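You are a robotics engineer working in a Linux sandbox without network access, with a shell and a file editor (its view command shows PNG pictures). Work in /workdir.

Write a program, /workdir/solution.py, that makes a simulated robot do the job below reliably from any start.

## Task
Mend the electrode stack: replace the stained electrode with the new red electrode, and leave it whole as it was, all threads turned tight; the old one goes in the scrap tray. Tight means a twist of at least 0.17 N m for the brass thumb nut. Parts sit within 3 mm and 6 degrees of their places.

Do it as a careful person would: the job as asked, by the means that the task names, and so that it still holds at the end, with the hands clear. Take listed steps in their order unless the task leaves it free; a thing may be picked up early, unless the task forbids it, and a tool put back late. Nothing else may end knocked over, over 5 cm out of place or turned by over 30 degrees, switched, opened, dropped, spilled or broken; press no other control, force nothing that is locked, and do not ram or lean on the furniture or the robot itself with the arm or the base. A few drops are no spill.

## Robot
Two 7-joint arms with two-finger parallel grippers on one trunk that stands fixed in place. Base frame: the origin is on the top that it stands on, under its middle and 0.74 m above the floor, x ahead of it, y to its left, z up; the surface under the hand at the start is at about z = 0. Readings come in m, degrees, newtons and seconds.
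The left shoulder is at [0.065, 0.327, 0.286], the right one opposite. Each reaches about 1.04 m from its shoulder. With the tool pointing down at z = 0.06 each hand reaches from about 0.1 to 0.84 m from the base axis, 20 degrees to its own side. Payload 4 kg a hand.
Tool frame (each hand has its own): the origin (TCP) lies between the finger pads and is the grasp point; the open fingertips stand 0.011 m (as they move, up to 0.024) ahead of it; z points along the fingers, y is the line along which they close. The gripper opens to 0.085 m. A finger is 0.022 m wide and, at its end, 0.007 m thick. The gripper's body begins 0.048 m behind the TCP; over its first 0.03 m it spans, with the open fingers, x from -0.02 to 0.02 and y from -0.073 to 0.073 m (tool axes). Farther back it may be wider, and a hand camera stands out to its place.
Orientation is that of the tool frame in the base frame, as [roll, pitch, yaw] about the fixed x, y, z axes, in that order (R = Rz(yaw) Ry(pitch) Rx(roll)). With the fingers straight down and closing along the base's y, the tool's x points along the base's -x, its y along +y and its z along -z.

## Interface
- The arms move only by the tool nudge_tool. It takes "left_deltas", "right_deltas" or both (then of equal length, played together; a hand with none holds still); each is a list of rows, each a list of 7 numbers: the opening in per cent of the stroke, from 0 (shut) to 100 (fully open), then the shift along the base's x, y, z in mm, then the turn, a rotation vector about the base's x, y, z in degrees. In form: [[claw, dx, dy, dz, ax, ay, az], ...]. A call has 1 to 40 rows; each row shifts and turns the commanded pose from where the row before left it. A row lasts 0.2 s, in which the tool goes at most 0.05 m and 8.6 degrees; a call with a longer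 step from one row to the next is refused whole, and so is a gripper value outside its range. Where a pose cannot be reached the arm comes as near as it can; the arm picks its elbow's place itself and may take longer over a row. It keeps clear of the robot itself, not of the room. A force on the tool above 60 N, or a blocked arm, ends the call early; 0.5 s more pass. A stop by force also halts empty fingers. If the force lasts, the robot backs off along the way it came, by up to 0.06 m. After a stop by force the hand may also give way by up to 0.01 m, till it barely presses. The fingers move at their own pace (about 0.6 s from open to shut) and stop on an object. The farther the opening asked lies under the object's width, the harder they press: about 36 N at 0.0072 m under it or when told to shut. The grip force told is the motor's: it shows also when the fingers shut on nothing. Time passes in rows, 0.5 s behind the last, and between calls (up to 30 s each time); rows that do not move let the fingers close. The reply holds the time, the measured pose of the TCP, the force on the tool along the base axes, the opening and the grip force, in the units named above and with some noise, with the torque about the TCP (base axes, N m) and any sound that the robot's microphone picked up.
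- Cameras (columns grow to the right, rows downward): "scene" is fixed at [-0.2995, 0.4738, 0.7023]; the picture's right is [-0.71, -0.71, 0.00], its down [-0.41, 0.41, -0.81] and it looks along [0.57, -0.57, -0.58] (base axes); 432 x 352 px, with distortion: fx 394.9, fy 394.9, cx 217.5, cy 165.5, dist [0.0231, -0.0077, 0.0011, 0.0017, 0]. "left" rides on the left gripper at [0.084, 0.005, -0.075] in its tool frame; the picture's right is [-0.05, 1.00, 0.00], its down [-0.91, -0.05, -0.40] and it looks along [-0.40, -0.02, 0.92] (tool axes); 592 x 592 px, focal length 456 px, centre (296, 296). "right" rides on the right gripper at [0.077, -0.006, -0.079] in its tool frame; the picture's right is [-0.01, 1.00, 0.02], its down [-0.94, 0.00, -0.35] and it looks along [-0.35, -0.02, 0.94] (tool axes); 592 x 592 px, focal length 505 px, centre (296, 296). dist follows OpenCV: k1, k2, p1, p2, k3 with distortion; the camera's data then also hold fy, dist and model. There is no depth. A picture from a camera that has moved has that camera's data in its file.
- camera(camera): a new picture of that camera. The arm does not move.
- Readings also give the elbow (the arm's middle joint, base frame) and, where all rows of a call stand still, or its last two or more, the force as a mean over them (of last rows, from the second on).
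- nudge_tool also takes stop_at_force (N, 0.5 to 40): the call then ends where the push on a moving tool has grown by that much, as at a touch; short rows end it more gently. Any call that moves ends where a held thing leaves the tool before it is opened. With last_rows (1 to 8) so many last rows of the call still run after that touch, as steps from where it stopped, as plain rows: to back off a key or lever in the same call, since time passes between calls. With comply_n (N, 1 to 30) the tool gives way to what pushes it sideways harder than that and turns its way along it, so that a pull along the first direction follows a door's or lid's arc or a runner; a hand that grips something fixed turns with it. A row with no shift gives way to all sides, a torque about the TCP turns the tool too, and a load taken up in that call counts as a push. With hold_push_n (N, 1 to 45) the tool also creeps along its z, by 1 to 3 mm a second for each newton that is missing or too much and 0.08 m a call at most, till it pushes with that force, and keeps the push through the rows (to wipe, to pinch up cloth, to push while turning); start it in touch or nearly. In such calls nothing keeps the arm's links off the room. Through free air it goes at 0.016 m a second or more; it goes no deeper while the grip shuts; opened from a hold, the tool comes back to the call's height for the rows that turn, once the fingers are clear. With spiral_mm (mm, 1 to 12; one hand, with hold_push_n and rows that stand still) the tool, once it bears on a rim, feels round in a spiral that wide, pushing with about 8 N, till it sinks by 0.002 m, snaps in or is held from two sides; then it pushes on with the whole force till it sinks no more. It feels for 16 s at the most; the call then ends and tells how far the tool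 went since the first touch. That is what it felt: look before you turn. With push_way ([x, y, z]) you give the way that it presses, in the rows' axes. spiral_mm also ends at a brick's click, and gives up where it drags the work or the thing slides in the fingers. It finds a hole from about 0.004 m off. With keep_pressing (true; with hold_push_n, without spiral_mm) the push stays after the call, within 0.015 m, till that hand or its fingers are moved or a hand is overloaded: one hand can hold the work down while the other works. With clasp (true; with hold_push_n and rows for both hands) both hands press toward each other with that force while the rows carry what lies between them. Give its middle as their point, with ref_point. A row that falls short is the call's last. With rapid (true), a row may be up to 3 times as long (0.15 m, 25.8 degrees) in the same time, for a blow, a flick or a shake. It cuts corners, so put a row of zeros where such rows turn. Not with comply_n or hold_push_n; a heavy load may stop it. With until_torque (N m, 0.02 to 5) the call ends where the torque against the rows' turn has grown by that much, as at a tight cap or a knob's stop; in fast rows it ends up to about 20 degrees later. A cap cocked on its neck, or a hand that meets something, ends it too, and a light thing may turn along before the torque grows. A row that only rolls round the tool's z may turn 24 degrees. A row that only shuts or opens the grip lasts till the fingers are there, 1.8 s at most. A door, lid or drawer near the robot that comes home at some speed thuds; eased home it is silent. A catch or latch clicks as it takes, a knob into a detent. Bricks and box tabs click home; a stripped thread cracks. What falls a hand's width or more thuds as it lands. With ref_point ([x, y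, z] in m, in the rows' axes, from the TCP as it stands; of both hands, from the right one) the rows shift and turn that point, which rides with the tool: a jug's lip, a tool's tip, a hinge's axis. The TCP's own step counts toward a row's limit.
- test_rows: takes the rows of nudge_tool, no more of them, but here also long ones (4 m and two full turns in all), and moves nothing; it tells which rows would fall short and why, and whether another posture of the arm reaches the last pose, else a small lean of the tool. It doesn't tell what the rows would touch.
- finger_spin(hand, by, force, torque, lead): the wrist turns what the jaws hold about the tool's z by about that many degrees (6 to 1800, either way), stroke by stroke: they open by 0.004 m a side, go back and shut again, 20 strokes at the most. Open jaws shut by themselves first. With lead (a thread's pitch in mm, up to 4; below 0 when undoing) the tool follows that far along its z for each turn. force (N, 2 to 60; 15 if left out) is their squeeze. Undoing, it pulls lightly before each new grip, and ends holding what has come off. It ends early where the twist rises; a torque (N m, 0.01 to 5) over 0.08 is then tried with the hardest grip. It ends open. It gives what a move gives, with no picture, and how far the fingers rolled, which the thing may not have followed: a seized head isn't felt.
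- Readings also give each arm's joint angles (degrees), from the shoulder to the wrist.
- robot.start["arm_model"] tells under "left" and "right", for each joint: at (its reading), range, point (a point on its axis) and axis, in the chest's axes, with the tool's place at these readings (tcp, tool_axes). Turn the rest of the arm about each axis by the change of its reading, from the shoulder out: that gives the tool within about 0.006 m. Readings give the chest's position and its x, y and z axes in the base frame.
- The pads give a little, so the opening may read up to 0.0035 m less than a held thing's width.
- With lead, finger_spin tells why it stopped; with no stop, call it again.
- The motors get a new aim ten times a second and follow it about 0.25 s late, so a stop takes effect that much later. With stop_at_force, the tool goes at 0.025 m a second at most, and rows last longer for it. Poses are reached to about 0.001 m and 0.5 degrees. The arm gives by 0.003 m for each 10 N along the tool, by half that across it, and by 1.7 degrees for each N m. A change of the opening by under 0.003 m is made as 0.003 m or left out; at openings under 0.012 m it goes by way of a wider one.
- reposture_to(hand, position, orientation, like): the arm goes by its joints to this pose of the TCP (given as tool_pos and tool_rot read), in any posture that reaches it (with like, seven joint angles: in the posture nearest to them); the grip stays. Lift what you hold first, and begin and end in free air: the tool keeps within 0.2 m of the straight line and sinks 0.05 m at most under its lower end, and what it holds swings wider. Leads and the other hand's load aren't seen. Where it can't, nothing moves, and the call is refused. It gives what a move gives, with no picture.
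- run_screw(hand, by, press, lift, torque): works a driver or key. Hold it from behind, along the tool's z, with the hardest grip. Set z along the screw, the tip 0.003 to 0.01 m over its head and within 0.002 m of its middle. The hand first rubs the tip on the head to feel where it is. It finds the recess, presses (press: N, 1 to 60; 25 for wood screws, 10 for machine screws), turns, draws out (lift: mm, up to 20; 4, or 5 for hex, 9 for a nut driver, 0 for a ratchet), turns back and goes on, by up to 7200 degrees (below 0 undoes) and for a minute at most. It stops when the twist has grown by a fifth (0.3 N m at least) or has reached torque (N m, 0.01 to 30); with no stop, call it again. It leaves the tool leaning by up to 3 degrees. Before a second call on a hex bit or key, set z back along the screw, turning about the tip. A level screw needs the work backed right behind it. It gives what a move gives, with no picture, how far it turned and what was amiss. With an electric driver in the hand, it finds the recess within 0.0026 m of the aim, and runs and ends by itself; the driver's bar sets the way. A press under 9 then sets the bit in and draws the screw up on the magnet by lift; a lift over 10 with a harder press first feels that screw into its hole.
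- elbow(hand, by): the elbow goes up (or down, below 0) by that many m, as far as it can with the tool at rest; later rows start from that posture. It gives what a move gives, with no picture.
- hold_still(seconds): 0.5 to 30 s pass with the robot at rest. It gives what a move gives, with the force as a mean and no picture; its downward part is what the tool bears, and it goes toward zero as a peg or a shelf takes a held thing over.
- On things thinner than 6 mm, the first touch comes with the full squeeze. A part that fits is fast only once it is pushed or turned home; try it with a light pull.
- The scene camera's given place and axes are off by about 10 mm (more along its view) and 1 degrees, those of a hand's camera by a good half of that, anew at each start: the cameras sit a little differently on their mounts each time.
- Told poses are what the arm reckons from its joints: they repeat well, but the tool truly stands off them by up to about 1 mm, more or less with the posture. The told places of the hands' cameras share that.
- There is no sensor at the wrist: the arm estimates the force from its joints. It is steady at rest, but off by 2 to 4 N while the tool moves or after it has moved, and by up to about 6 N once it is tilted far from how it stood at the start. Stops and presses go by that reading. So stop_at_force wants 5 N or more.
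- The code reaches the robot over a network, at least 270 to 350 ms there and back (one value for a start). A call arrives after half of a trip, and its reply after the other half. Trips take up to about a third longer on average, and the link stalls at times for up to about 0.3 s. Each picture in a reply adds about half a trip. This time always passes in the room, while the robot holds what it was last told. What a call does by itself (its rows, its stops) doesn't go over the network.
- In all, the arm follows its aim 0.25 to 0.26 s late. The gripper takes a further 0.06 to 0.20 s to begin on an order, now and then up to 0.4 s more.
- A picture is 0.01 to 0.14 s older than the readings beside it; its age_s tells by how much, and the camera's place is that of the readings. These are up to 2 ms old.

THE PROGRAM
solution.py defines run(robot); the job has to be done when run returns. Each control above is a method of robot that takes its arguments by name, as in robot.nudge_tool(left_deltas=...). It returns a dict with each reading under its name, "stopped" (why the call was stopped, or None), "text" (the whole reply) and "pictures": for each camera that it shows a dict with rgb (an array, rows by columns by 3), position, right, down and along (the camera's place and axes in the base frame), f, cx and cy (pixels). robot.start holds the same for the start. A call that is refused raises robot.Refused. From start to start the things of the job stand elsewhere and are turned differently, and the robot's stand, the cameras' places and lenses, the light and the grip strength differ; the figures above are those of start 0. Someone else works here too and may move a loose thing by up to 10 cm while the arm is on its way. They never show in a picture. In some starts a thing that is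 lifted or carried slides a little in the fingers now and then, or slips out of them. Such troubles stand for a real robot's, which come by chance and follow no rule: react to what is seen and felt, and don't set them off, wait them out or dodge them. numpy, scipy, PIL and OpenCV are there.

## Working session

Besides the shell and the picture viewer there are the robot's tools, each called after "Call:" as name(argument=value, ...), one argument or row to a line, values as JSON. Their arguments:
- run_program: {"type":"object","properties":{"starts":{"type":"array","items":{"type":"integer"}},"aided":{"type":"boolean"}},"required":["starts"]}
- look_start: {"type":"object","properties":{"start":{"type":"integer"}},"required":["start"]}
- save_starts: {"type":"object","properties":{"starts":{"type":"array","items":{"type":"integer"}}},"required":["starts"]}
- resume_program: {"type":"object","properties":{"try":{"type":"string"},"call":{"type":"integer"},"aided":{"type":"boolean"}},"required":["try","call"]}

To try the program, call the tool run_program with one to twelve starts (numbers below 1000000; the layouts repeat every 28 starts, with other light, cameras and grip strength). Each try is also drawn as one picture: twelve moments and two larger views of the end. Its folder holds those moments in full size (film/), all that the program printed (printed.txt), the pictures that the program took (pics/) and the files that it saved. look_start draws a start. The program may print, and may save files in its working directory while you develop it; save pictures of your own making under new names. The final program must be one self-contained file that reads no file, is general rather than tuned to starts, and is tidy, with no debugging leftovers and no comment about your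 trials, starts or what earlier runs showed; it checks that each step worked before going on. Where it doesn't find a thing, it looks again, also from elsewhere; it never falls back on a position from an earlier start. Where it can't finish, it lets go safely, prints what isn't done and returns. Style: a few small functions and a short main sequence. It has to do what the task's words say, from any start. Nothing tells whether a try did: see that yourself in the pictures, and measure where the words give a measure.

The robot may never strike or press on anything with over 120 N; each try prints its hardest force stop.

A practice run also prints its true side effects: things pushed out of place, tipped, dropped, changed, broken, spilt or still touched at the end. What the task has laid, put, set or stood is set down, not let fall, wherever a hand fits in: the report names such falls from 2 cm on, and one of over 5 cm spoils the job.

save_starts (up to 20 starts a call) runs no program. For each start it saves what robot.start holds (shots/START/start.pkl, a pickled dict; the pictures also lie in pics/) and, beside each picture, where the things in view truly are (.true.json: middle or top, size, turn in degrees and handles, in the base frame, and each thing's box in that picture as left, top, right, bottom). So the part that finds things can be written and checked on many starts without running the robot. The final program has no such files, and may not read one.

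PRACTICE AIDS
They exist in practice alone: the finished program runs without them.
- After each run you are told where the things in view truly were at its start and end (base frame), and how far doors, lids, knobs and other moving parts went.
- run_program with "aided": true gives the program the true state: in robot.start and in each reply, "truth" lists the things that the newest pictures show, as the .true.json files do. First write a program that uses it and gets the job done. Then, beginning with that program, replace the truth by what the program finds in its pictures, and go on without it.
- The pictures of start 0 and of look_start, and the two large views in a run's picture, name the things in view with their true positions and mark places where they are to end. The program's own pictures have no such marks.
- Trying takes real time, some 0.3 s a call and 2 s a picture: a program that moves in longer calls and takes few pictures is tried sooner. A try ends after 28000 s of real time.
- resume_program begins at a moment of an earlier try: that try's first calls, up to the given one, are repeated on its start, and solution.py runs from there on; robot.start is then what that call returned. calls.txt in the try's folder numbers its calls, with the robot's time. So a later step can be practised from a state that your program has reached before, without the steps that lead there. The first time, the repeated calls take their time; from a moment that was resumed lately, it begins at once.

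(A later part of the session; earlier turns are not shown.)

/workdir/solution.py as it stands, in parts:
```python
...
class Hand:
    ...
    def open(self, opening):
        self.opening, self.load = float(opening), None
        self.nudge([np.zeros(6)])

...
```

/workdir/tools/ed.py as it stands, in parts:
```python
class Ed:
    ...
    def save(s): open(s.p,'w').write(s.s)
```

Call:
run_program(
  starts=[172,177,180,181,182,184,185,186],
)

```text
start 172: the program ran to its end; ended at 1510 s after 451 calls; force stops 0; side effects: none; picture: runs/056_start172/film.png
truly, at the start (base frame, m): white electrode middle [0.244, 0.033, 0.022], turned -88.0 degrees; green electrode middle [0.244, 0.033, 0.038], turned -88.0 degrees; red electrode middle [0.257, 0.157, 0.007], turned 180.0 degrees; yellow electrode middle [0.244, 0.033, 0.069], turned -88.0 degrees; purple electrode middle [0.244, 0.033, 0.084], turned -88.0 degrees; blue electrode middle [0.244, 0.033, 0.099], turned -88.0 degrees; clamp bar middle [0.244, 0.033, 0.113], turned -88.0 degrees; brass thumb nut middle [0.243, 0.07, 0.125], turned -88.0 degrees; brass thumb nut middle [0.246, -0.003, 0.126], turned -61.0 degrees; stained electrode middle [0.244, 0.033, 0.053], turned -88.0 degrees; scrap tray inside top [0.108, -0.159, 0.003], turned -70.0 degrees; leaflet middle [0.483, -0.055, 0.132], turned -103.0 degrees
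truly, at the end (base frame, m): white electrode middle [0.244, 0.033, 0.021], turned -88.0 degrees; green electrode middle [0.244, 0.034, 0.037], turned -88.0 degrees; red electrode middle [0.244, 0.034, 0.053], turned 92.0 degrees; yellow electrode middle [0.244, 0.034, 0.068], turned -88.0 degrees; purple electrode middle [0.244, 0.034, 0.083], turned -88.0 degrees; blue electrode middle [0.244, 0.034, 0.099], turned -88.0 degrees; clamp bar middle [0.244, 0.033, 0.112], turned -88.0 degrees; brass thumb nut middle [0.243, 0.07, 0.125], turned -94.0 degrees; brass thumb nut middle [0.246, -0.003, 0.125], turned -16.0 degrees; stained electrode middle [0.109, -0.16, 0.011], turned -66.0 degrees; scrap tray inside top [0.108, -0.158, 0.003], turned -70.0 degrees; leaflet middle [0.483, -0.055, 0.132], turned -103.0 degrees; scrap tray middle [0.108, -0.158, 0.012], turned -70.0 degrees

start 177: the program ran to its end; ended at 1408 s after 454 calls; force stops 0; side effects: none; picture: runs/056_start177/film.png
truly, at the start (base frame, m): white electrode middle [0.251, -0.005, 0.02], turned -95.0 degrees; green electrode middle [0.251, -0.005, 0.037], turned -95.0 degrees; red electrode middle [0.202, 0.173, 0.004], turned 179.0 degrees; yellow electrode middle [0.251, -0.005, 0.07], turned -95.0 degrees; purple electrode middle [0.251, -0.005, 0.087], turned -95.0 degrees; blue electrode middle [0.251, -0.005, 0.104], turned -95.0 degrees; clamp bar middle [0.251, -0.006, 0.118], turned -95.0 degrees; brass thumb nut middle [0.255, 0.034, 0.133], turned 164.0 degrees; brass thumb nut middle [0.247, -0.045, 0.132], turned -95.0 degrees; stained electrode middle [0.251, -0.005, 0.054], turned -95.0 degrees; scrap tray inside top [0.091, -0.152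, 0.0], turned -78.0 degrees; leaflet middle [0.477, 0.038, 0.129], turned -96.0 degrees; service case middle [0.466, 0.456, 0.034], turned -95.0 degrees; spares case middle [0.407, -0.456, 0.022], turned -111.0 degrees
truly, at the end (base frame, m): white electrode middle [0.251, -0.006, 0.02], turned -95.0 degrees; green electrode middle [0.251, -0.006, 0.037], turned -95.0 degrees; red electrode middle [0.251, -0.005, 0.053], turned -96.0 degrees; yellow electrode middle [0.251, -0.006, 0.07], turned -96.0 degrees; purple electrode middle [0.251, -0.006, 0.086], turned -95.0 degrees; blue electrode middle [0.251, -0.005, 0.103], turned -96.0 degrees; clamp bar middle [0.251, -0.005, 0.118], turned -95.0 degrees; brass thumb nut middle [0.255, 0.034, 0.131], turned -46.0 degrees; brass thumb nut middle [0.247, -0.045, 0.132], turned 104.0 degrees; stained electrode middle [0.09, -0.149, 0.008], turned 103.0 degrees; scrap tray inside top [0.091, -0.152, 0.0], turned -78.0 degrees; leaflet middle [0.477, 0.038, 0.129], turned -96.0 degrees; scrap tray middle [0.091, -0.152, 0.009], turned -78.0 degrees
the clamp bar slipped out of the fingers
the clamp bar slipped out of the fingers
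the clamp bar slipped out of the fingers
the yellow electrode slipped out of the fingers

start 180: the program ran to its end; ended at 1379 s after 430 calls; force stops 0; side effects: none; picture: runs/056_start180/film.png
truly, at the start (base frame, m): white electrode middle [0.328, 0.025, 0.019], turned -98.0 degrees; green electrode middle [0.328, 0.025, 0.035], turned -98.0 degrees; red electrode middle [0.211, 0.166, 0.004], turned -58.0 degrees; yellow electrode middle [0.328, 0.025, 0.067], turned -98.0 degrees; purple electrode middle [0.328, 0.025, 0.082], turned -98.0 degrees; blue electrode middle [0.328, 0.025, 0.098], turned -98.0 degrees; clamp bar middle [0.328, 0.025, 0.112], turned -98.0 degrees; brass thumb nut middle [0.333, 0.062, 0.125], turned -98.0 degrees; brass thumb nut middle [0.322, -0.011, 0.126], turned -124.0 degrees; stained electrode middle [0.328, 0.025, 0.051], turned -98.0 degrees; scrap tray inside top [0.308, -0.134, 0.0], turned -108.0 degrees; leaflet middle [0.573, 0.007, 0.129], turned -82.0 degrees; scrap tray middle [0.308, -0.134, 0.009], turned -108.0 degrees; service case middle [0.588, 0.446, 0.03], turned -113.0 degrees
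truly, at the end (base frame, m): white electrode middle [0.328, 0.026, 0.019], turned -98.0 degrees; green electrode middle [0.328, 0.026, 0.035], turned -98.0 degrees; red electrode middle [0.328, 0.025, 0.05], turned -98.0 degrees; yellow electrode middle [0.327, 0.025, 0.066], turned -98.0 degrees; purple electrode middle [0.328, 0.025, 0.082], turned -98.0 degrees; blue electrode middle [0.327, 0.026, 0.097], turned -98.0 degrees; clamp bar middle [0.328, 0.025, 0.111], turned -98.0 degrees; brass thumb nut middle [0.333, 0.062, 0.124], turned 21.0 degrees; brass thumb nut middle [0.322, -0.011, 0.124], turned -45.0 degrees; stained electrode middle [0.307, -0.135, 0.008], turned -109.0 degrees; scrap tray inside top [0.308, -0.134, 0.0], turned -109.0 degrees; scrap tray middle [0.308, -0.134, 0.009], turned -109.0 degrees; leaflet middle [0.573, 0.007, 0.129], turned -82.0 degrees

start 181: the program ran to its end; ended at 1401 s after 427 calls; force stops 0; side effects: none; picture: runs/056_start181/film.png
truly, at the start (base frame, m): white electrode middle [0.296, 0.03, 0.022], turned -78.0 degrees; green electrode middle [0.296, 0.03, 0.038], turned -78.0 degrees; red electrode middle [0.177, 0.194, 0.007], turned 176.0 degrees; yellow electrode middle [0.296, 0.03, 0.069], turned -78.0 degrees; purple electrode middle [0.296, 0.03, 0.085], turned -78.0 degrees; blue electrode middle [0.296, 0.03, 0.101], turned -78.0 degrees; clamp bar middle [0.296, 0.03, 0.114], turned -78.0 degrees; brass thumb nut middle [0.288, 0.066, 0.128], turned -144.0 degrees; brass thumb nut middle [0.303, -0.007, 0.128], turned 152.0 degrees; stained electrode middle [0.296, 0.03, 0.054], turned -78.0 degrees; scrap tray inside top [0.2, -0.186, 0.003], turned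 -57.0 degrees; leaflet middle [0.436, 0.192, 0.132], turned -79.0 degrees; scrap tray middle [0.2, -0.186, 0.011], turned -57.0 degrees
truly, at the end (base frame, m): white electrode middle [0.296, 0.03, 0.022], turned -78.0 degrees; green electrode middle [0.296, 0.03, 0.038], turned -78.0 degrees; red electrode middle [0.296, 0.03, 0.054], turned 102.0 degrees; yellow electrode middle [0.296, 0.03, 0.069], turned -78.0 degrees; purple electrode middle [0.296, 0.03, 0.085], turned -78.0 degrees; blue electrode middle [0.296, 0.03, 0.101], turned -78.0 degrees; clamp bar middle [0.296, 0.029, 0.114], turned -78.0 degrees; brass thumb nut middle [0.288, 0.066, 0.127], turned 130.0 degrees; brass thumb nut middle [0.303, -0.007, 0.128], turned 147.0 degrees; stained electrode middle [0.201, -0.189, 0.011], turned -57.0 degrees; scrap tray inside top [0.2, -0.186, 0.003], turned -57.0 degrees; leaflet middle [0.436, 0.192, 0.132], turned -79.0 degrees; scrap tray middle [0.2, -0.186, 0.011], turned -57.0 degrees

start 182: the program ran to its end; ended at 1296 s after 437 calls; force stops 0; side effects: none; picture: runs/056_start182/film.png
truly, at the start (base frame, m): white electrode middle [0.171, 0.033, 0.019], turned -56.0 degrees; green electrode middle [0.171, 0.033, 0.036], turned -56.0 degrees; red electrode middle [0.108, -0.012, 0.004], turned 123.0 degrees; yellow electrode middle [0.171, 0.033, 0.067], turned -56.0 degrees; purple electrode middle [0.171, 0.033, 0.082], turned -56.0 degrees; blue electrode middle [0.171, 0.033, 0.098], turned -56.0 degrees; clamp bar middle [0.171, 0.033, 0.111], turned -56.0 degrees; brass thumb nut middle [0.15, 0.064, 0.125], turned -130.0 degrees; brass thumb nut middle [0.191, 0.003, 0.125], turned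 -41.0 degrees; stained electrode middle [0.171, 0.033, 0.051], turned -56.0 degrees; leaflet middle [0.353, 0.148, 0.129], turned -43.0 degrees; spares case middle [0.567, -0.219, 0.024], turned -44.0 degrees; scrap tray middle [0.181, -0.157, 0.009], turned -60.0 degrees
truly, at the end (base frame, m): white electrode middle [0.171, 0.033, 0.019], turned -56.0 degrees; green electrode middle [0.171, 0.033, 0.035], turned -56.0 degrees; red electrode middle [0.171, 0.033, 0.05], turned -56.0 degrees; yellow electrode middle [0.17, 0.033, 0.066], turned -56.0 degrees; purple electrode middle [0.171, 0.033, 0.081], turned -56.0 degrees; blue electrode middle [0.17, 0.033, 0.097], turned -56.0 degrees; clamp bar middle [0.17, 0.033, 0.11], turned -56.0 degrees; brass thumb nut middle [0.15, 0.064, 0.124], turned 21.0 degrees; brass thumb nut middle [0.191, 0.003, 0.123], turned -143.0 degrees; stained electrode middle [0.181, -0.156, 0.008], turned -60.0 degrees; scrap tray inside top [0.181, -0.156, 0.001], turned -61.0 degrees; leaflet middle [0.353, 0.148, 0.129], turned -43.0 degrees; scrap tray middle [0.181, -0.156, 0.009], turned -61.0 degrees

start 184: the program ran to its end; ended at 1653 s after 502 calls; force stops 0; side effects: none; picture: runs/056_start184/film.png
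truly, at the start (base frame, m): white electrode middle [0.318, 0.014, 0.019], turned -104.0 degrees; green electrode middle [0.318, 0.014, 0.036], turned -104.0 degrees; red electrode middle [0.101, 0.107, 0.003], turned -141.0 degrees; yellow electrode middle [0.318, 0.014, 0.07], turned -104.0 degrees; purple electrode middle [0.318, 0.014, 0.086], turned -104.0 degrees; blue electrode middle [0.318, 0.014, 0.103], turned -104.0 degrees; clamp bar middle [0.318, 0.014, 0.118], turned -104.0 degrees; brass thumb nut middle [0.328, 0.052, 0.132], turned -92.0 degrees; brass thumb nut middle [0.309, -0.025, 0.134], turned -30.0 degrees; stained electrode middle [0.318, 0.014, 0.053], turned -104.0 degrees; scrap tray inside top [0.149, -0.047, -0.001], turned -86.0 degrees; leaflet middle [0.521, 0.083, 0.127], turned -101.0 degrees; service case middle [0.6, 0.438, 0.03], turned -104.0 degrees; spares case middle [0.377, -0.451, 0.018], turned -72.0 degrees
truly, at the end (base frame, m): white electrode middle [0.318, 0.014, 0.018], turned -104.0 degrees; green electrode middle [0.318, 0.014, 0.036], turned -104.0 degrees; red electrode middle [0.318, 0.013, 0.052], turned -104.0 degrees; yellow electrode middle [0.318, 0.014, 0.069], turned -104.0 degrees; purple electrode middle [0.318, 0.014, 0.086], turned -104.0 degrees; blue electrode middle [0.319, 0.014, 0.102], turned -104.0 degrees; clamp bar middle [0.318, 0.013, 0.117], turned -104.0 degrees; brass thumb nut middle [0.328, 0.052, 0.131], turned 42.0 degrees; brass thumb nut middle [0.309, -0.025, 0.131], turned -22.0 degrees; stained electrode middle [0.148, -0.048, 0.007], turned -66.0 degrees; scrap tray inside top [0.149, -0.047, -0.001], turned -86.0 degrees; leaflet middle [0.521, 0.083, 0.127],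 turned -101.0 degrees; scrap tray middle [0.149, -0.047, 0.008], turned -86.0 degrees
the clamp bar slipped out of the fingers
the clamp bar slipped out of the fingers

start 185: the program ran to its end; ended at 1278 s after 413 calls; force stops 0; side effects: none; picture: runs/056_start185/film.png
truly, at the start (base frame, m): white electrode middle [0.252, 0.009, 0.014], turned -95.0 degrees; green electrode middle [0.252, 0.009, 0.031], turned -95.0 degrees; red electrode middle [0.279, 0.146, -0.001], turned 101.0 degrees; yellow electrode middle [0.252, 0.009, 0.062], turned -95.0 degrees; purple electrode middle [0.252, 0.009, 0.078], turned -95.0 degrees; blue electrode middle [0.252, 0.009, 0.093], turned -95.0 degrees; clamp bar middle [0.252, 0.009, 0.107], turned -95.0 degrees; brass thumb nut middle [0.256, 0.046, 0.121], turned -60.0 degrees; brass thumb nut middle [0.249, -0.028, 0.122], turned 132.0 degrees; stained electrode middle [0.252, 0.009, 0.046], turned -95.0 degrees; leaflet middle [0.483, -0.056, 0.124], turned -97.0 degrees; spares case middle [0.379, -0.435, 0.077], turned -90.0 degrees
truly, at the end (base frame, m): white electrode middle [0.252, 0.009, 0.014], turned -96.0 degrees; green electrode middle [0.252, 0.009, 0.03], turned -96.0 degrees; red electrode middle [0.252, 0.01, 0.046], turned 84.0 degrees; yellow electrode middle [0.252, 0.009, 0.062], turned -96.0 degrees; purple electrode middle [0.252, 0.01, 0.077], turned -96.0 degrees; blue electrode middle [0.252, 0.01, 0.093], turned -96.0 degrees; clamp bar middle [0.252, 0.009, 0.107], turned -96.0 degrees; brass thumb nut middle [0.256, 0.046, 0.12], turned 150.0 degrees; brass thumb nut middle [0.249, -0.028, 0.12], turned 33.0 degrees; stained electrode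 middle [0.138, -0.152, 0.003], turned -136.0 degrees; scrap tray inside top [0.139, -0.153, -0.005], turned -134.0 degrees; leaflet middle [0.483, -0.056, 0.124], turned -97.0 degrees; scrap tray middle [0.139, -0.153, 0.004], turned -134.0 degrees

start 186: the program ran to its end; ended at 1466 s after 447 calls; force stops 0; side effects: none; picture: runs/056_start186/film.png
truly, at the start (base frame, m): white electrode middle [0.3, 0.052, 0.018], turned -97.0 degrees; green electrode middle [0.3, 0.052, 0.035], turned -97.0 degrees; red electrode middle [0.188, 0.063, 0.003], turned -105.0 degrees; yellow electrode middle [0.3, 0.052, 0.066], turned -97.0 degrees; purple electrode middle [0.3, 0.052, 0.082], turned -97.0 degrees; blue electrode middle [0.3, 0.052, 0.098], turned -97.0 degrees; clamp bar middle [0.3, 0.052, 0.112], turned -97.0 degrees; brass thumb nut middle [0.305, 0.09, 0.125], turned -97.0 degrees; brass thumb nut middle [0.295, 0.015, 0.127], turned -67.0 degrees; stained electrode middle [0.3, 0.052, 0.051], turned -97.0 degrees; scrap tray inside top [0.22, -0.094, -0.001], turned -174.0 degrees; leaflet middle [0.546, -0.039, 0.128], turned -83.0 degrees; scrap tray middle [0.22, -0.094, 0.007], turned -174.0 degrees; service case middle [0.53, 0.465, 0.031], turned -95.0 degrees
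truly, at the end (base frame, m): white electrode middle [0.3, 0.052, 0.018], turned -97.0 degrees; green electrode middle [0.3, 0.052, 0.035], turned -97.0 degrees; red electrode middle [0.3, 0.052, 0.051], turned -97.0 degrees; yellow electrode middle [0.3, 0.052, 0.066], turned -97.0 degrees; purple electrode middle [0.3, 0.052, 0.082], turned -97.0 degrees; blue electrode middle [0.299, 0.052, 0.098], turned -97.0 degrees; clamp bar middle [0.3, 0.052, 0.112], turned -97.0 degrees; brass thumb nut middle [0.305, 0.09, 0.125], turned 34.0 degrees; brass thumb nut middle [0.295, 0.015, 0.125], turned 126.0 degrees; stained electrode middle [0.22, -0.096, 0.007], turned -174.0 degrees; scrap tray inside top [0.22, -0.094, -0.001], turned -174.0 degrees; scrap tray middle [0.22, -0.094, 0.007], turned -174.0 degrees; leaflet middle [0.546, -0.039, 0.128], turned -83.0 degrees
```

View /workdir/runs/056_start177/film.png

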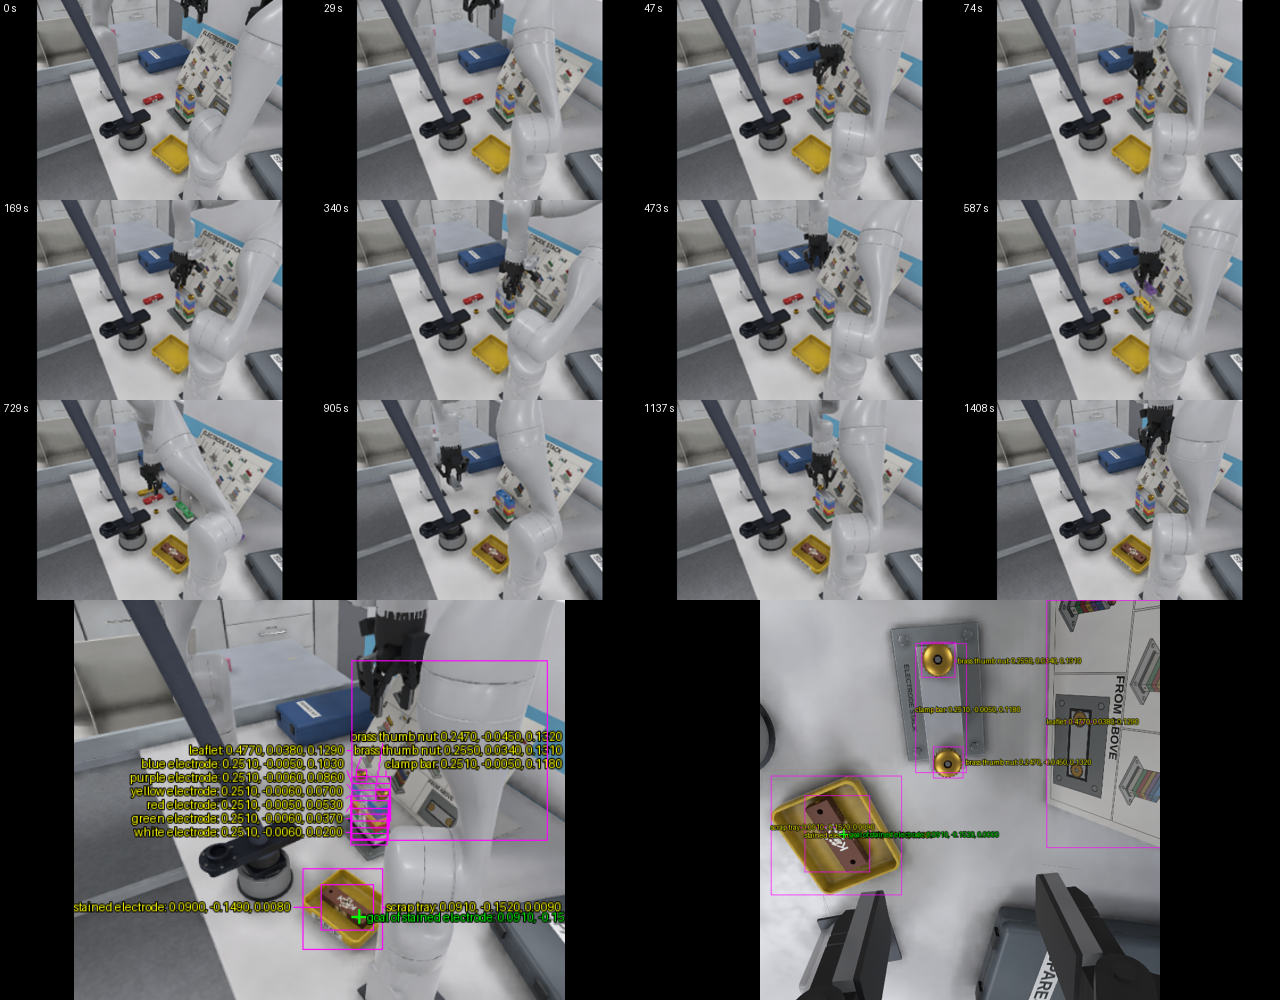

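```bash
cd /workdir && ls runs/056_start177 && cat runs/056_start177/printed.txt && grep -n "finger_spin" runs/056_start177/calls.txt | cut -c1-260 | tail -n 20
```

```text
calls.txt
film
film.png
pics
printed.txt
solution.py
the clamp bar slipped out of the fingers
the clamp bar slipped out of the fingers
the clamp bar slipped out of the fingers
the yellow electrode slipped out of the fingers
52:52 168.7 s finger_spin
59:59 236.2 s finger_spin
75:75 340.2 s finger_spin
82:82 426.2 s finger_spin
89:89 448.7 s finger_spin
370:370 976.8 s finger_spin
380:380 1053.2 s finger_spin
387:387 1136.9 s finger_spin
412:412 1195.5 s finger_spin
421:421 1273.3 s finger_spin
428:428 1344.5 s finger_spin
438:438 1374.0 s finger_spin
448:448 1399.3 s finger_spin
```

Call:
run_program(
  starts=[187,188,189,190,191,192,193,195,196,197],
)

```text
start 187: the program ran to its end; ended at 1337 s after 421 calls; force stops 0; side effects: none; picture: runs/057_start187/film.png
truly, at the start (base frame, m): white electrode middle [0.294, -0.076, 0.019], turned -98.0 degrees; green electrode middle [0.294, -0.076, 0.036], turned -98.0 degrees; red electrode middle [0.182, 0.145, 0.005], turned -108.0 degrees; yellow electrode middle [0.294, -0.076, 0.066], turned -98.0 degrees; purple electrode middle [0.294, -0.076, 0.082], turned -98.0 degrees; blue electrode middle [0.294, -0.076, 0.097], turned -98.0 degrees; clamp bar middle [0.294, -0.076, 0.111], turned -98.0 degrees; brass thumb nut middle [0.299, -0.04, 0.125], turned -93.0 degrees; brass thumb nut middle [0.288, -0.112, 0.124], turned -98.0 degrees; stained electrode middle [0.294, -0.076, 0.051], turned -98.0 degrees; scrap tray inside top [0.153, -0.16, 0.001], turned -84.0 degrees; leaflet middle [0.47, -0.042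, 0.13], turned -100.0 degrees; scrap tray middle [0.153, -0.16, 0.009], turned -84.0 degrees
truly, at the end (base frame, m): white electrode middle [0.294, -0.076, 0.019], turned -98.0 degrees; green electrode middle [0.294, -0.076, 0.036], turned -98.0 degrees; red electrode middle [0.294, -0.076, 0.051], turned -98.0 degrees; yellow electrode middle [0.294, -0.076, 0.066], turned -98.0 degrees; purple electrode middle [0.293, -0.076, 0.082], turned -98.0 degrees; blue electrode middle [0.294, -0.076, 0.097], turned -98.0 degrees; clamp bar middle [0.294, -0.076, 0.111], turned -98.0 degrees; brass thumb nut middle [0.299, -0.04, 0.123], turned 39.0 degrees; brass thumb nut middle [0.288, -0.112, 0.124], turned 114.0 degrees; stained electrode middle [0.151, -0.162, 0.009], turned -87.0 degrees; scrap tray inside top [0.153, -0.16, 0.001], turned -84.0 degrees; leaflet middle [0.47, -0.042, 0.13], turned -100.0 degrees; scrap tray middle [0.153, -0.16, 0.009], turned -84.0 degrees

start 188: the program ran to its end; ended at 1545 s after 496 calls; force stops 0; side effects: none; picture: runs/057_start188/film.png
truly, at the start (base frame, m): white electrode middle [0.322, 0.066, 0.016], turned -85.0 degrees; green electrode middle [0.322, 0.066, 0.034], turned -85.0 degrees; red electrode middle [0.434, 0.068, 0.001], turned -93.0 degrees; yellow electrode middle [0.322, 0.066, 0.068], turned -85.0 degrees; purple electrode middle [0.322, 0.066, 0.085], turned -85.0 degrees; blue electrode middle [0.322, 0.066, 0.102], turned -85.0 degrees; clamp bar middle [0.322, 0.066, 0.116], turned -85.0 degrees; brass thumb nut middle [0.318, 0.106, 0.132], turned -56.0 degrees; brass thumb nut middle [0.325, 0.026, 0.132], turned 28.0 degrees; stained electrode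 middle [0.322, 0.066, 0.051], turned -85.0 degrees; scrap tray inside top [0.171, -0.115, -0.004], turned -50.0 degrees; leaflet middle [0.594, 0.025, 0.125], turned -80.0 degrees; service case middle [0.448, 0.512, 0.03], turned -113.0 degrees; scrap tray middle [0.171, -0.115, 0.005], turned -50.0 degrees
truly, at the end (base frame, m): white electrode middle [0.322, 0.066, 0.016], turned -85.0 degrees; green electrode middle [0.322, 0.067, 0.034], turned -85.0 degrees; red electrode middle [0.322, 0.067, 0.05], turned -84.0 degrees; yellow electrode middle [0.322, 0.065, 0.067], turned -84.0 degrees; purple electrode middle [0.322, 0.067, 0.084], turned -84.0 degrees; blue electrode middle [0.321, 0.065, 0.101], turned -85.0 degrees; clamp bar middle [0.322, 0.067, 0.116], turned -84.0 degrees; brass thumb nut middle [0.318, 0.106, 0.13], turned 109.0 degrees; brass thumb nut middle [0.325, 0.026, 0.13], turned 15.0 degrees; stained electrode middle [0.17, -0.116, 0.005], turned -50.0 degrees; scrap tray inside top [0.171, -0.115, -0.004], turned -50.0 degrees; leaflet middle [0.594, 0.025, 0.125], turned -80.0 degrees; scrap tray middle [0.171, -0.115, 0.005], turned -50.0 degrees
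the purple electrode slipped out of the fingers
the red electrode slipped out of the fingers

start 189: the program ran to its end; ended at 1462 s after 448 calls; force stops 0; side effects: none; picture: runs/057_start189/film.png
truly, at the start (base frame, m): white electrode middle [0.312, 0.034, 0.015], turned -97.0 degrees; green electrode middle [0.312, 0.034, 0.031], turned -97.0 degrees; red electrode middle [0.351, 0.197, 0.0], turned 1.0 degrees; yellow electrode middle [0.312, 0.034, 0.062], turned -97.0 degrees; purple electrode middle [0.312, 0.034, 0.077], turned -97.0 degrees; blue electrode middle [0.312, 0.034, 0.093], turned -97.0 degrees; clamp bar middle [0.312, 0.034, 0.106], turned -97.0 degrees; brass thumb nut middle [0.316, 0.07, 0.119], turned -97.0 degrees; brass thumb nut middle [0.308, -0.003, 0.12], turned 67.0 degrees; stained electrode middle [0.312, 0.034, 0.047], turned -97.0 degrees; scrap tray inside top [0.216, -0.121, -0.004], turned -45.0 degrees; leaflet middle [0.534, 0.031, 0.125], turned -91.0 degrees; scrap tray middle [0.216, -0.121, 0.005], turned -45.0 degrees
truly, at the end (base frame, m): white electrode middle [0.312, 0.034, 0.015], turned -96.0 degrees; green electrode middle [0.312, 0.034, 0.031], turned -96.0 degrees; red electrode middle [0.313, 0.034, 0.046], turned 83.0 degrees; yellow electrode middle [0.312, 0.033, 0.061], turned -96.0 degrees; purple electrode middle [0.312, 0.033, 0.077], turned -97.0 degrees; blue electrode middle [0.312, 0.033, 0.092], turned -97.0 degrees; clamp bar middle [0.312, 0.033, 0.106], turned -97.0 degrees; brass thumb nut middle [0.316, 0.07, 0.119], turned 32.0 degrees; brass thumb nut middle [0.308, -0.003, 0.119], turned 7.0 degrees; stained electrode middle [0.215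, -0.12, 0.004], turned -44.0 degrees; scrap tray inside top [0.216, -0.121, -0.004], turned -45.0 degrees; leaflet middle [0.534, 0.031, 0.125], turned -91.0 degrees; scrap tray middle [0.216, -0.121, 0.005], turned -45.0 degrees
the yellow electrode slipped out of the fingers

start 190: the program ran to its end; ended at 1345 s after 428 calls; force stops 0; side effects: none; picture: runs/057_start190/film.png
truly, at the start (base frame, m): white electrode middle [0.311, 0.011, 0.013], turned -82.0 degrees; green electrode middle [0.311, 0.011, 0.029], turned -82.0 degrees; red electrode middle [0.207, 0.139, -0.001], turned 1.0 degrees; yellow electrode middle [0.311, 0.011, 0.059], turned -82.0 degrees; purple electrode middle [0.311, 0.011, 0.074], turned -82.0 degrees; blue electrode middle [0.311, 0.011, 0.089], turned -82.0 degrees; clamp bar middle [0.311, 0.011, 0.102], turned -82.0 degrees; brass thumb nut middle [0.306, 0.047, 0.116], turned -120.0 degrees; brass thumb nut middle [0.316, -0.024, 0.115], turned 172.0 degrees; stained electrode middle [0.311, 0.011, 0.044], turned -82.0 degrees; scrap tray inside top [0.2, -0.169, -0.004], turned -89.0 degrees; leaflet middle [0.548, 0.116, 0.125], turned -89.0 degrees; spares case middle [0.526, -0.409, 0.018], turned -111.0 degrees; scrap tray middle [0.2, -0.169, 0.004], turned -89.0 degrees
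truly, at the end (base frame, m): white electrode middle [0.311, 0.012, 0.013], turned -82.0 degrees; green electrode middle [0.31, 0.012, 0.029], turned -82.0 degrees; red electrode middle [0.311, 0.012, 0.044], turned -83.0 degrees; yellow electrode middle [0.311, 0.012, 0.059], turned -82.0 degrees; purple electrode middle [0.311, 0.012, 0.074], turned -83.0 degrees; blue electrode middle [0.311, 0.012, 0.089], turned -82.0 degrees; clamp bar middle [0.311, 0.012, 0.102], turned -82.0 degrees; brass thumb nut middle [0.306, 0.047, 0.114], turned 69.0 degrees; brass thumb nut middle [0.316, -0.024, 0.114], turned 67.0 degrees; stained electrode middle [0.2, -0.167, 0.003], turned -91.0 degrees; scrap tray inside top [0.199, -0.17, -0.004], turned -89.0 degrees; leaflet middle [0.548, 0.116, 0.125], turned -89.0 degrees; scrap tray middle [0.199, -0.17, 0.004], turned -89.0 degrees

start 191: the program ran to its end; ended at 1330 s after 429 calls; force stops 0; side effects: none; picture: runs/057_start191/film.png
truly, at the start (base frame, m): white electrode middle [0.322, -0.093, 0.015], turned -75.0 degrees; green electrode middle [0.322, -0.093, 0.032], turned -75.0 degrees; red electrode middle [0.208, 0.125, -0.001], turned 179.0 degrees; yellow electrode middle [0.322, -0.093, 0.066], turned -75.0 degrees; purple electrode middle [0.322, -0.093, 0.082], turned -75.0 degrees; blue electrode middle [0.322, -0.093, 0.099], turned -75.0 degrees; clamp bar middle [0.322, -0.093, 0.113], turned -75.0 degrees; brass thumb nut middle [0.312, -0.055, 0.128], turned -16.0 degrees; brass thumb nut middle [0.332, -0.131, 0.129], turned 80.0 degrees; stained electrode middle [0.322, -0.093, 0.049], turned -75.0 degrees; scrap tray inside top [0.341, -0.321, -0.005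], turned -39.0 degrees; leaflet middle [0.571, 0.027, 0.124], turned -70.0 degrees; scrap tray middle [0.341, -0.321, 0.004], turned -39.0 degrees; spares case middle [0.569, -0.556, 0.015], turned -82.0 degrees
truly, at the end (base frame, m): white electrode middle [0.322, -0.093, 0.015], turned -75.0 degrees; green electrode middle [0.322, -0.093, 0.032], turned -75.0 degrees; red electrode middle [0.322, -0.092, 0.049], turned 105.0 degrees; yellow electrode middle [0.323, -0.093, 0.066], turned -75.0 degrees; purple electrode middle [0.322, -0.093, 0.082], turned -75.0 degrees; blue electrode middle [0.323, -0.093, 0.099], turned -76.0 degrees; clamp bar middle [0.322, -0.093, 0.113], turned -75.0 degrees; brass thumb nut middle [0.312, -0.055, 0.127], turned -53.0 degrees; brass thumb nut middle [0.332, -0.131, 0.127], turned -64.0 degrees; stained electrode middle [0.342, -0.323, 0.003], turned -39.0 degrees; scrap tray inside top [0.341, -0.321, -0.005], turned -39.0 degrees; leaflet middle [0.571, 0.027, 0.124], turned -70.0 degrees; scrap tray middle [0.341, -0.321, 0.004], turned -39.0 degrees

start 192: the program ran to its end; ended at 1520 s after 464 calls; force stops 0; side effects: none; picture: runs/057_start192/film.png
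truly, at the start (base frame, m): white electrode middle [0.275, 0.021, 0.019], turned -78.0 degrees; green electrode middle [0.275, 0.021, 0.035], turned -78.0 degrees; red electrode middle [0.228, 0.117, 0.005], turned -165.0 degrees; yellow electrode middle [0.275, 0.021, 0.065], turned -78.0 degrees; purple electrode middle [0.275, 0.021, 0.08], turned -78.0 degrees; blue electrode middle [0.275, 0.021, 0.095], turned -78.0 degrees; clamp bar middle [0.275, 0.021, 0.108], turned -78.0 degrees; brass thumb nut middle [0.267, 0.056, 0.12], turned -78.0 degrees; brass thumb nut middle [0.282, -0.013, 0.12], turned -78.0 degrees; stained electrode middle [0.275, 0.021, 0.05], turned -78.0 degrees; scrap tray inside top [0.195, -0.141, 0.002], turned -104.0 degrees; leaflet middle [0.503, -0.038, 0.131], turned -89.0 degrees; scrap tray middle [0.195, -0.141, 0.01], turned -104.0 degrees; service case middle [0.304, 0.548, 0.032], turned -72.0 degrees
truly, at the end (base frame, m): white electrode middle [0.275, 0.021, 0.019], turned -78.0 degrees; green electrode middle [0.275, 0.021, 0.035], turned -78.0 degrees; red electrode middle [0.275, 0.022, 0.05], turned -78.0 degrees; yellow electrode middle [0.275, 0.021, 0.065], turned -78.0 degrees; purple electrode middle [0.275, 0.022, 0.08], turned -78.0 degrees; blue electrode middle [0.274, 0.022, 0.095], turned -78.0 degrees; clamp bar middle [0.275, 0.021, 0.108], turned -79.0 degrees; brass thumb nut middle [0.267, 0.056, 0.12], turned 123.0 degrees; brass thumb nut middle [0.282, -0.013, 0.12], turned 148.0 degrees; stained electrode middle [0.196, -0.137, 0.009], turned -105.0 degrees; scrap tray inside top [0.195, -0.141, 0.002], turned -104.0 degrees; leaflet middle [0.503, -0.038, 0.131], turned -89.0 degrees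; scrap tray middle [0.195, -0.141, 0.01], turned -104.0 degrees

start 193: the program ran to its end; ended at 1435 s after 430 calls; force stops 0; side effects: none; picture: runs/057_start193/film.png
truly, at the start (base frame, m): white electrode middle [0.292, 0.041, 0.019], turned -79.0 degrees; green electrode middle [0.292, 0.041, 0.035], turned -79.0 degrees; red electrode middle [0.293, 0.179, 0.005], turned -173.0 degrees; yellow electrode middle [0.292, 0.041, 0.065], turned -79.0 degrees; purple electrode middle [0.292, 0.041, 0.08], turned -79.0 degrees; blue electrode middle [0.292, 0.041, 0.095], turned -79.0 degrees; clamp bar middle [0.292, 0.041, 0.109], turned -79.0 degrees; brass thumb nut middle [0.285, 0.076, 0.121], turned -79.0 degrees; brass thumb nut middle [0.299, 0.006, 0.122], turned 105.0 degrees; stained electrode middle [0.292, 0.041, 0.05], turned -79.0 degrees; leaflet middle [0.499, 0.199, 0.13], turned -66.0 degrees; scrap tray middle [0.235, -0.174, 0.009], turned -109.0 degrees; spares case middle [0.559, -0.356, 0.022], turned -95.0 degrees
truly, at the end (base frame, m): white electrode middle [0.292, 0.041, 0.019], turned -79.0 degrees; green electrode middle [0.292, 0.041, 0.035], turned -79.0 degrees; red electrode middle [0.292, 0.042, 0.05], turned 101.0 degrees; yellow electrode middle [0.292, 0.041, 0.065], turned -79.0 degrees; purple electrode middle [0.292, 0.042, 0.08], turned -79.0 degrees; blue electrode middle [0.292, 0.041, 0.095], turned -79.0 degrees; clamp bar middle [0.292, 0.042, 0.109], turned -79.0 degrees; brass thumb nut middle [0.285, 0.076, 0.121], turned 102.0 degrees; brass thumb nut middle [0.299, 0.006, 0.121], turned 142.0 degrees; stained electrode middle [0.236, -0.172, 0.009], turned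 -109.0 degrees; scrap tray inside top [0.236, -0.173, 0.001], turned -109.0 degrees; leaflet middle [0.499, 0.199, 0.13], turned -66.0 degrees; scrap tray middle [0.236, -0.173, 0.009], turned -109.0 degrees

start 195: the program ran to its end; ended at 1598 s after 459 calls; force stops 0; side effects: none; picture: runs/057_start195/film.png
truly, at the start (base frame, m): white electrode middle [0.313, 0.008, 0.024], turned -84.0 degrees; green electrode middle [0.313, 0.008, 0.042], turned -84.0 degrees; red electrode middle [0.297, 0.202, 0.008], turned 9.0 degrees; yellow electrode middle [0.313, 0.008, 0.076], turned -84.0 degrees; purple electrode middle [0.313, 0.008, 0.093], turned -84.0 degrees; blue electrode middle [0.313, 0.008, 0.11], turned -84.0 degrees; clamp bar middle [0.313, 0.008, 0.125], turned -84.0 degrees; brass thumb nut middle [0.309, 0.048, 0.139], turned -84.0 degrees; brass thumb nut middle [0.317, -0.033, 0.139], turned -84.0 degrees; stained electrode middle [0.313, 0.008, 0.059], turned -84.0 degrees; scrap tray inside top [0.187, -0.184, 0.004], turned -122.0 degrees; leaflet middle [0.523, -0.051, 0.132], turned -97.0 degrees; spares case middle [0.562, -0.406, 0.025], turned -90.0 degrees; scrap tray middle [0.187, -0.184, 0.013], turned -122.0 degrees
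truly, at the end (base frame, m): white electrode middle [0.313, 0.008, 0.024], turned -85.0 degrees; green electrode middle [0.313, 0.008, 0.042], turned -85.0 degrees; red electrode middle [0.313, 0.007, 0.059], turned 95.0 degrees; yellow electrode middle [0.314, 0.008, 0.076], turned -84.0 degrees; purple electrode middle [0.314, 0.008, 0.093], turned -85.0 degrees; blue electrode middle [0.314, 0.008, 0.11], turned -84.0 degrees; clamp bar middle [0.313, 0.008, 0.124], turned -84.0 degrees; brass thumb nut middle [0.309, 0.048, 0.139], turned 62.0 degrees; brass thumb nut middle [0.317, -0.033, 0.139], turned -145.0 degrees; stained electrode middle [0.192, -0.179, 0.012], turned -121.0 degrees; scrap tray inside top [0.187, -0.184, 0.004], turned -122.0 degrees; leaflet middle [0.523, -0.051, 0.132], turned -97.0 degrees; scrap tray middle [0.187, -0.184, 0.013], turned -122.0 degrees
the yellow electrode slipped out of the fingers

start 196: the program ran to its end; ended at 1592 s after 439 calls; force stops 0; side effects: none; picture: runs/057_start196/film.png
truly, at the start (base frame, m): white electrode middle [0.321, 0.058, 0.022], turned -98.0 degrees; green electrode middle [0.321, 0.058, 0.039], turned -98.0 degrees; red electrode middle [0.211, 0.174, 0.008], turned -178.0 degrees; yellow electrode middle [0.321, 0.058, 0.07], turned -98.0 degrees; purple electrode middle [0.321, 0.058, 0.086], turned -98.0 degrees; blue electrode middle [0.321, 0.058, 0.102], turned -98.0 degrees; clamp bar middle [0.321, 0.058, 0.115], turned -98.0 degrees; brass thumb nut middle [0.326, 0.095, 0.129], turned -98.0 degrees; brass thumb nut middle [0.316, 0.021, 0.129], turned -98.0 degrees; stained electrode middle [0.321, 0.058, 0.055], turned -98.0 degrees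; scrap tray inside top [0.117, -0.111, 0.004], turned -118.0 degrees; leaflet middle [0.53, 0.024, 0.132], turned -78.0 degrees; spares case middle [0.432, -0.417, 0.026], turned 85.0 degrees
truly, at the end (base frame, m): white electrode middle [0.321, 0.058, 0.022], turned -98.0 degrees; green electrode middle [0.321, 0.058, 0.038], turned -98.0 degrees; red electrode middle [0.321, 0.059, 0.054], turned -98.0 degrees; yellow electrode middle [0.32, 0.058, 0.07], turned -98.0 degrees; purple electrode middle [0.321, 0.059, 0.085], turned -98.0 degrees; blue electrode middle [0.32, 0.058, 0.101], turned -98.0 degrees; clamp bar middle [0.32, 0.058, 0.115], turned -98.0 degrees; brass thumb nut middle [0.326, 0.095, 0.128], turned 65.0 degrees; brass thumb nut middle [0.316, 0.021, 0.128], turned -149.0 degrees; stained electrode middle [0.117, -0.108, 0.012], turned -119.0 degrees; scrap tray inside top [0.117, -0.111, 0.004], turned -118.0 degrees; leaflet middle [0.53, 0.024, 0.132], turned -78.0 degrees; scrap tray middle [0.117, -0.111, 0.012], turned -118.0 degrees

start 197: the program ran to its end; ended at 1453 s after 439 calls; force stops 0; side effects: none; picture: runs/057_start197/film.png
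truly, at the start (base frame, m): white electrode middle [0.265, -0.195, 0.016], turned -92.0 degrees; green electrode middle [0.265, -0.195, 0.032], turned -92.0 degrees; red electrode middle [0.248, 0.021, 0.002], turned 15.0 degrees; yellow electrode middle [0.265, -0.195, 0.061], turned -92.0 degrees; purple electrode middle [0.265, -0.195, 0.076], turned -92.0 degrees; blue electrode middle [0.265, -0.195, 0.091], turned -92.0 degrees; clamp bar middle [0.265, -0.195, 0.104], turned -92.0 degrees; brass thumb nut middle [0.267, -0.159, 0.117], turned -92.0 degrees; brass thumb nut middle [0.264, -0.23, 0.118], turned -43.0 degrees; stained electrode middle [0.265, -0.195, 0.047], turned -92.0 degrees; scrap tray inside top [0.255, -0.401, -0.002], turned -120.0 degrees; spares case middle [0.485, -0.685, 0.02], turned -99.0 degrees; leaflet middle [0.507, -0.223, 0.127], turned -102.0 degrees; scrap tray middle [0.255, -0.401, 0.006], turned -120.0 degrees; service case middle [0.469, 0.264, 0.029], turned -86.0 degrees
truly, at the end (base frame, m): white electrode middle [0.265, -0.195, 0.016], turned -92.0 degrees; green electrode middle [0.266, -0.195, 0.032], turned -92.0 degrees; red electrode middle [0.266, -0.194, 0.047], turned 88.0 degrees; yellow electrode middle [0.266, -0.195, 0.061], turned -92.0 degrees; purple electrode middle [0.266, -0.195, 0.076], turned -92.0 degrees; blue electrode middle [0.265, -0.195, 0.091], turned -92.0 degrees; clamp bar middle [0.266, -0.195, 0.104], turned -92.0 degrees; brass thumb nut middle [0.267, -0.159, 0.117], turned -16.0 degrees; brass thumb nut middle [0.264, -0.23, 0.117], turned -114.0 degrees; stained electrode middle [0.257, -0.4, 0.005], turned -119.0 degrees; scrap tray inside top [0.256, -0.401, -0.002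], turned -120.0 degrees; leaflet middle [0.507, -0.223, 0.127], turned -102.0 degrees; scrap tray middle [0.256, -0.401, 0.006], turned -120.0 degrees
```

View /workdir/runs/057_start188/film.png

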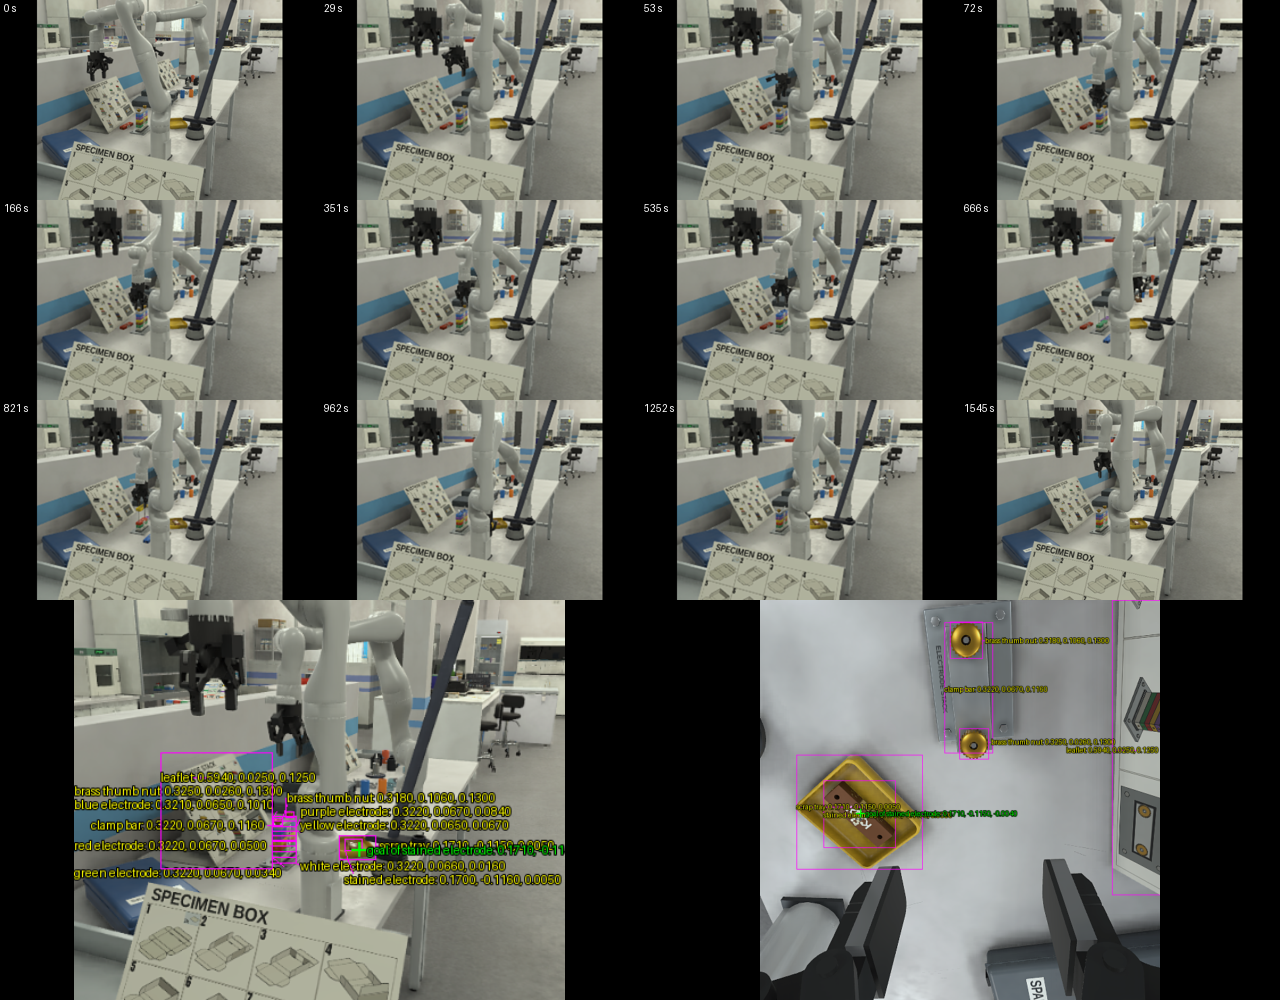

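```bash
cd /workdir && for d in runs/056_* runs/057_*; do echo "$d: $(tr '\n' ';' < $d/printed.txt) same=$(cmp -s $d/solution.py solution.py && echo yes)"; done; grep -nE "open\(['\"]|pickle|truth|imwrite|\.save\(|TODO|debug" solution.py; ls runs/057_start188/film
python3 - <<'E'
from PIL import Image, ImageDraw
import glob
ds=sorted(glob.glob('/workdir/runs/057_*'))
out=Image.new('RGB',(400*5,400*2))
for i,d in enumerate(ds):
    im=Image.open(d+'/film.png').convert('RGB').crop((760,600,1160,1000))
    ImageDraw.Draw(im).text((5,5),d[-3:],fill=(255,0,0))
    out.paste(im,(400*(i%5),400*(i//5)))
out.save('/workdir/dev/ends_057.png')
E
```

```text
runs/056_start172:  same=yes
runs/056_start177: the clamp bar slipped out of the fingers;the clamp bar slipped out of the fingers;the clamp bar slipped out of the fingers;the yellow electrode slipped out of the fingers; same=yes
runs/056_start180:  same=yes
runs/056_start181:  same=yes
runs/056_start182:  same=yes
runs/056_start184: the clamp bar slipped out of the fingers;the clamp bar slipped out of the fingers; same=yes
runs/056_start185:  same=yes
runs/056_start186:  same=yes
runs/057_start187:  same=yes
runs/057_start188: the purple electrode slipped out of the fingers;the red electrode slipped out of the fingers; same=yes
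runs/057_start189: the yellow electrode slipped out of the fingers; same=yes
runs/057_start190:  same=yes
runs/057_start191:  same=yes
runs/057_start192:  same=yes
runs/057_start193:  same=yes
runs/057_start195: the yellow electrode slipped out of the fingers; same=yes
runs/057_start196:  same=yes
runs/057_start197:  same=yes
00_0s.png
01_29s.png
02_53s.png
03_72s.png
04_166s.png
05_351s.png
06_535s.png
07_666s.png
08_821s.png
09_962s.png
10_1252s.png
11_1545s.png
```

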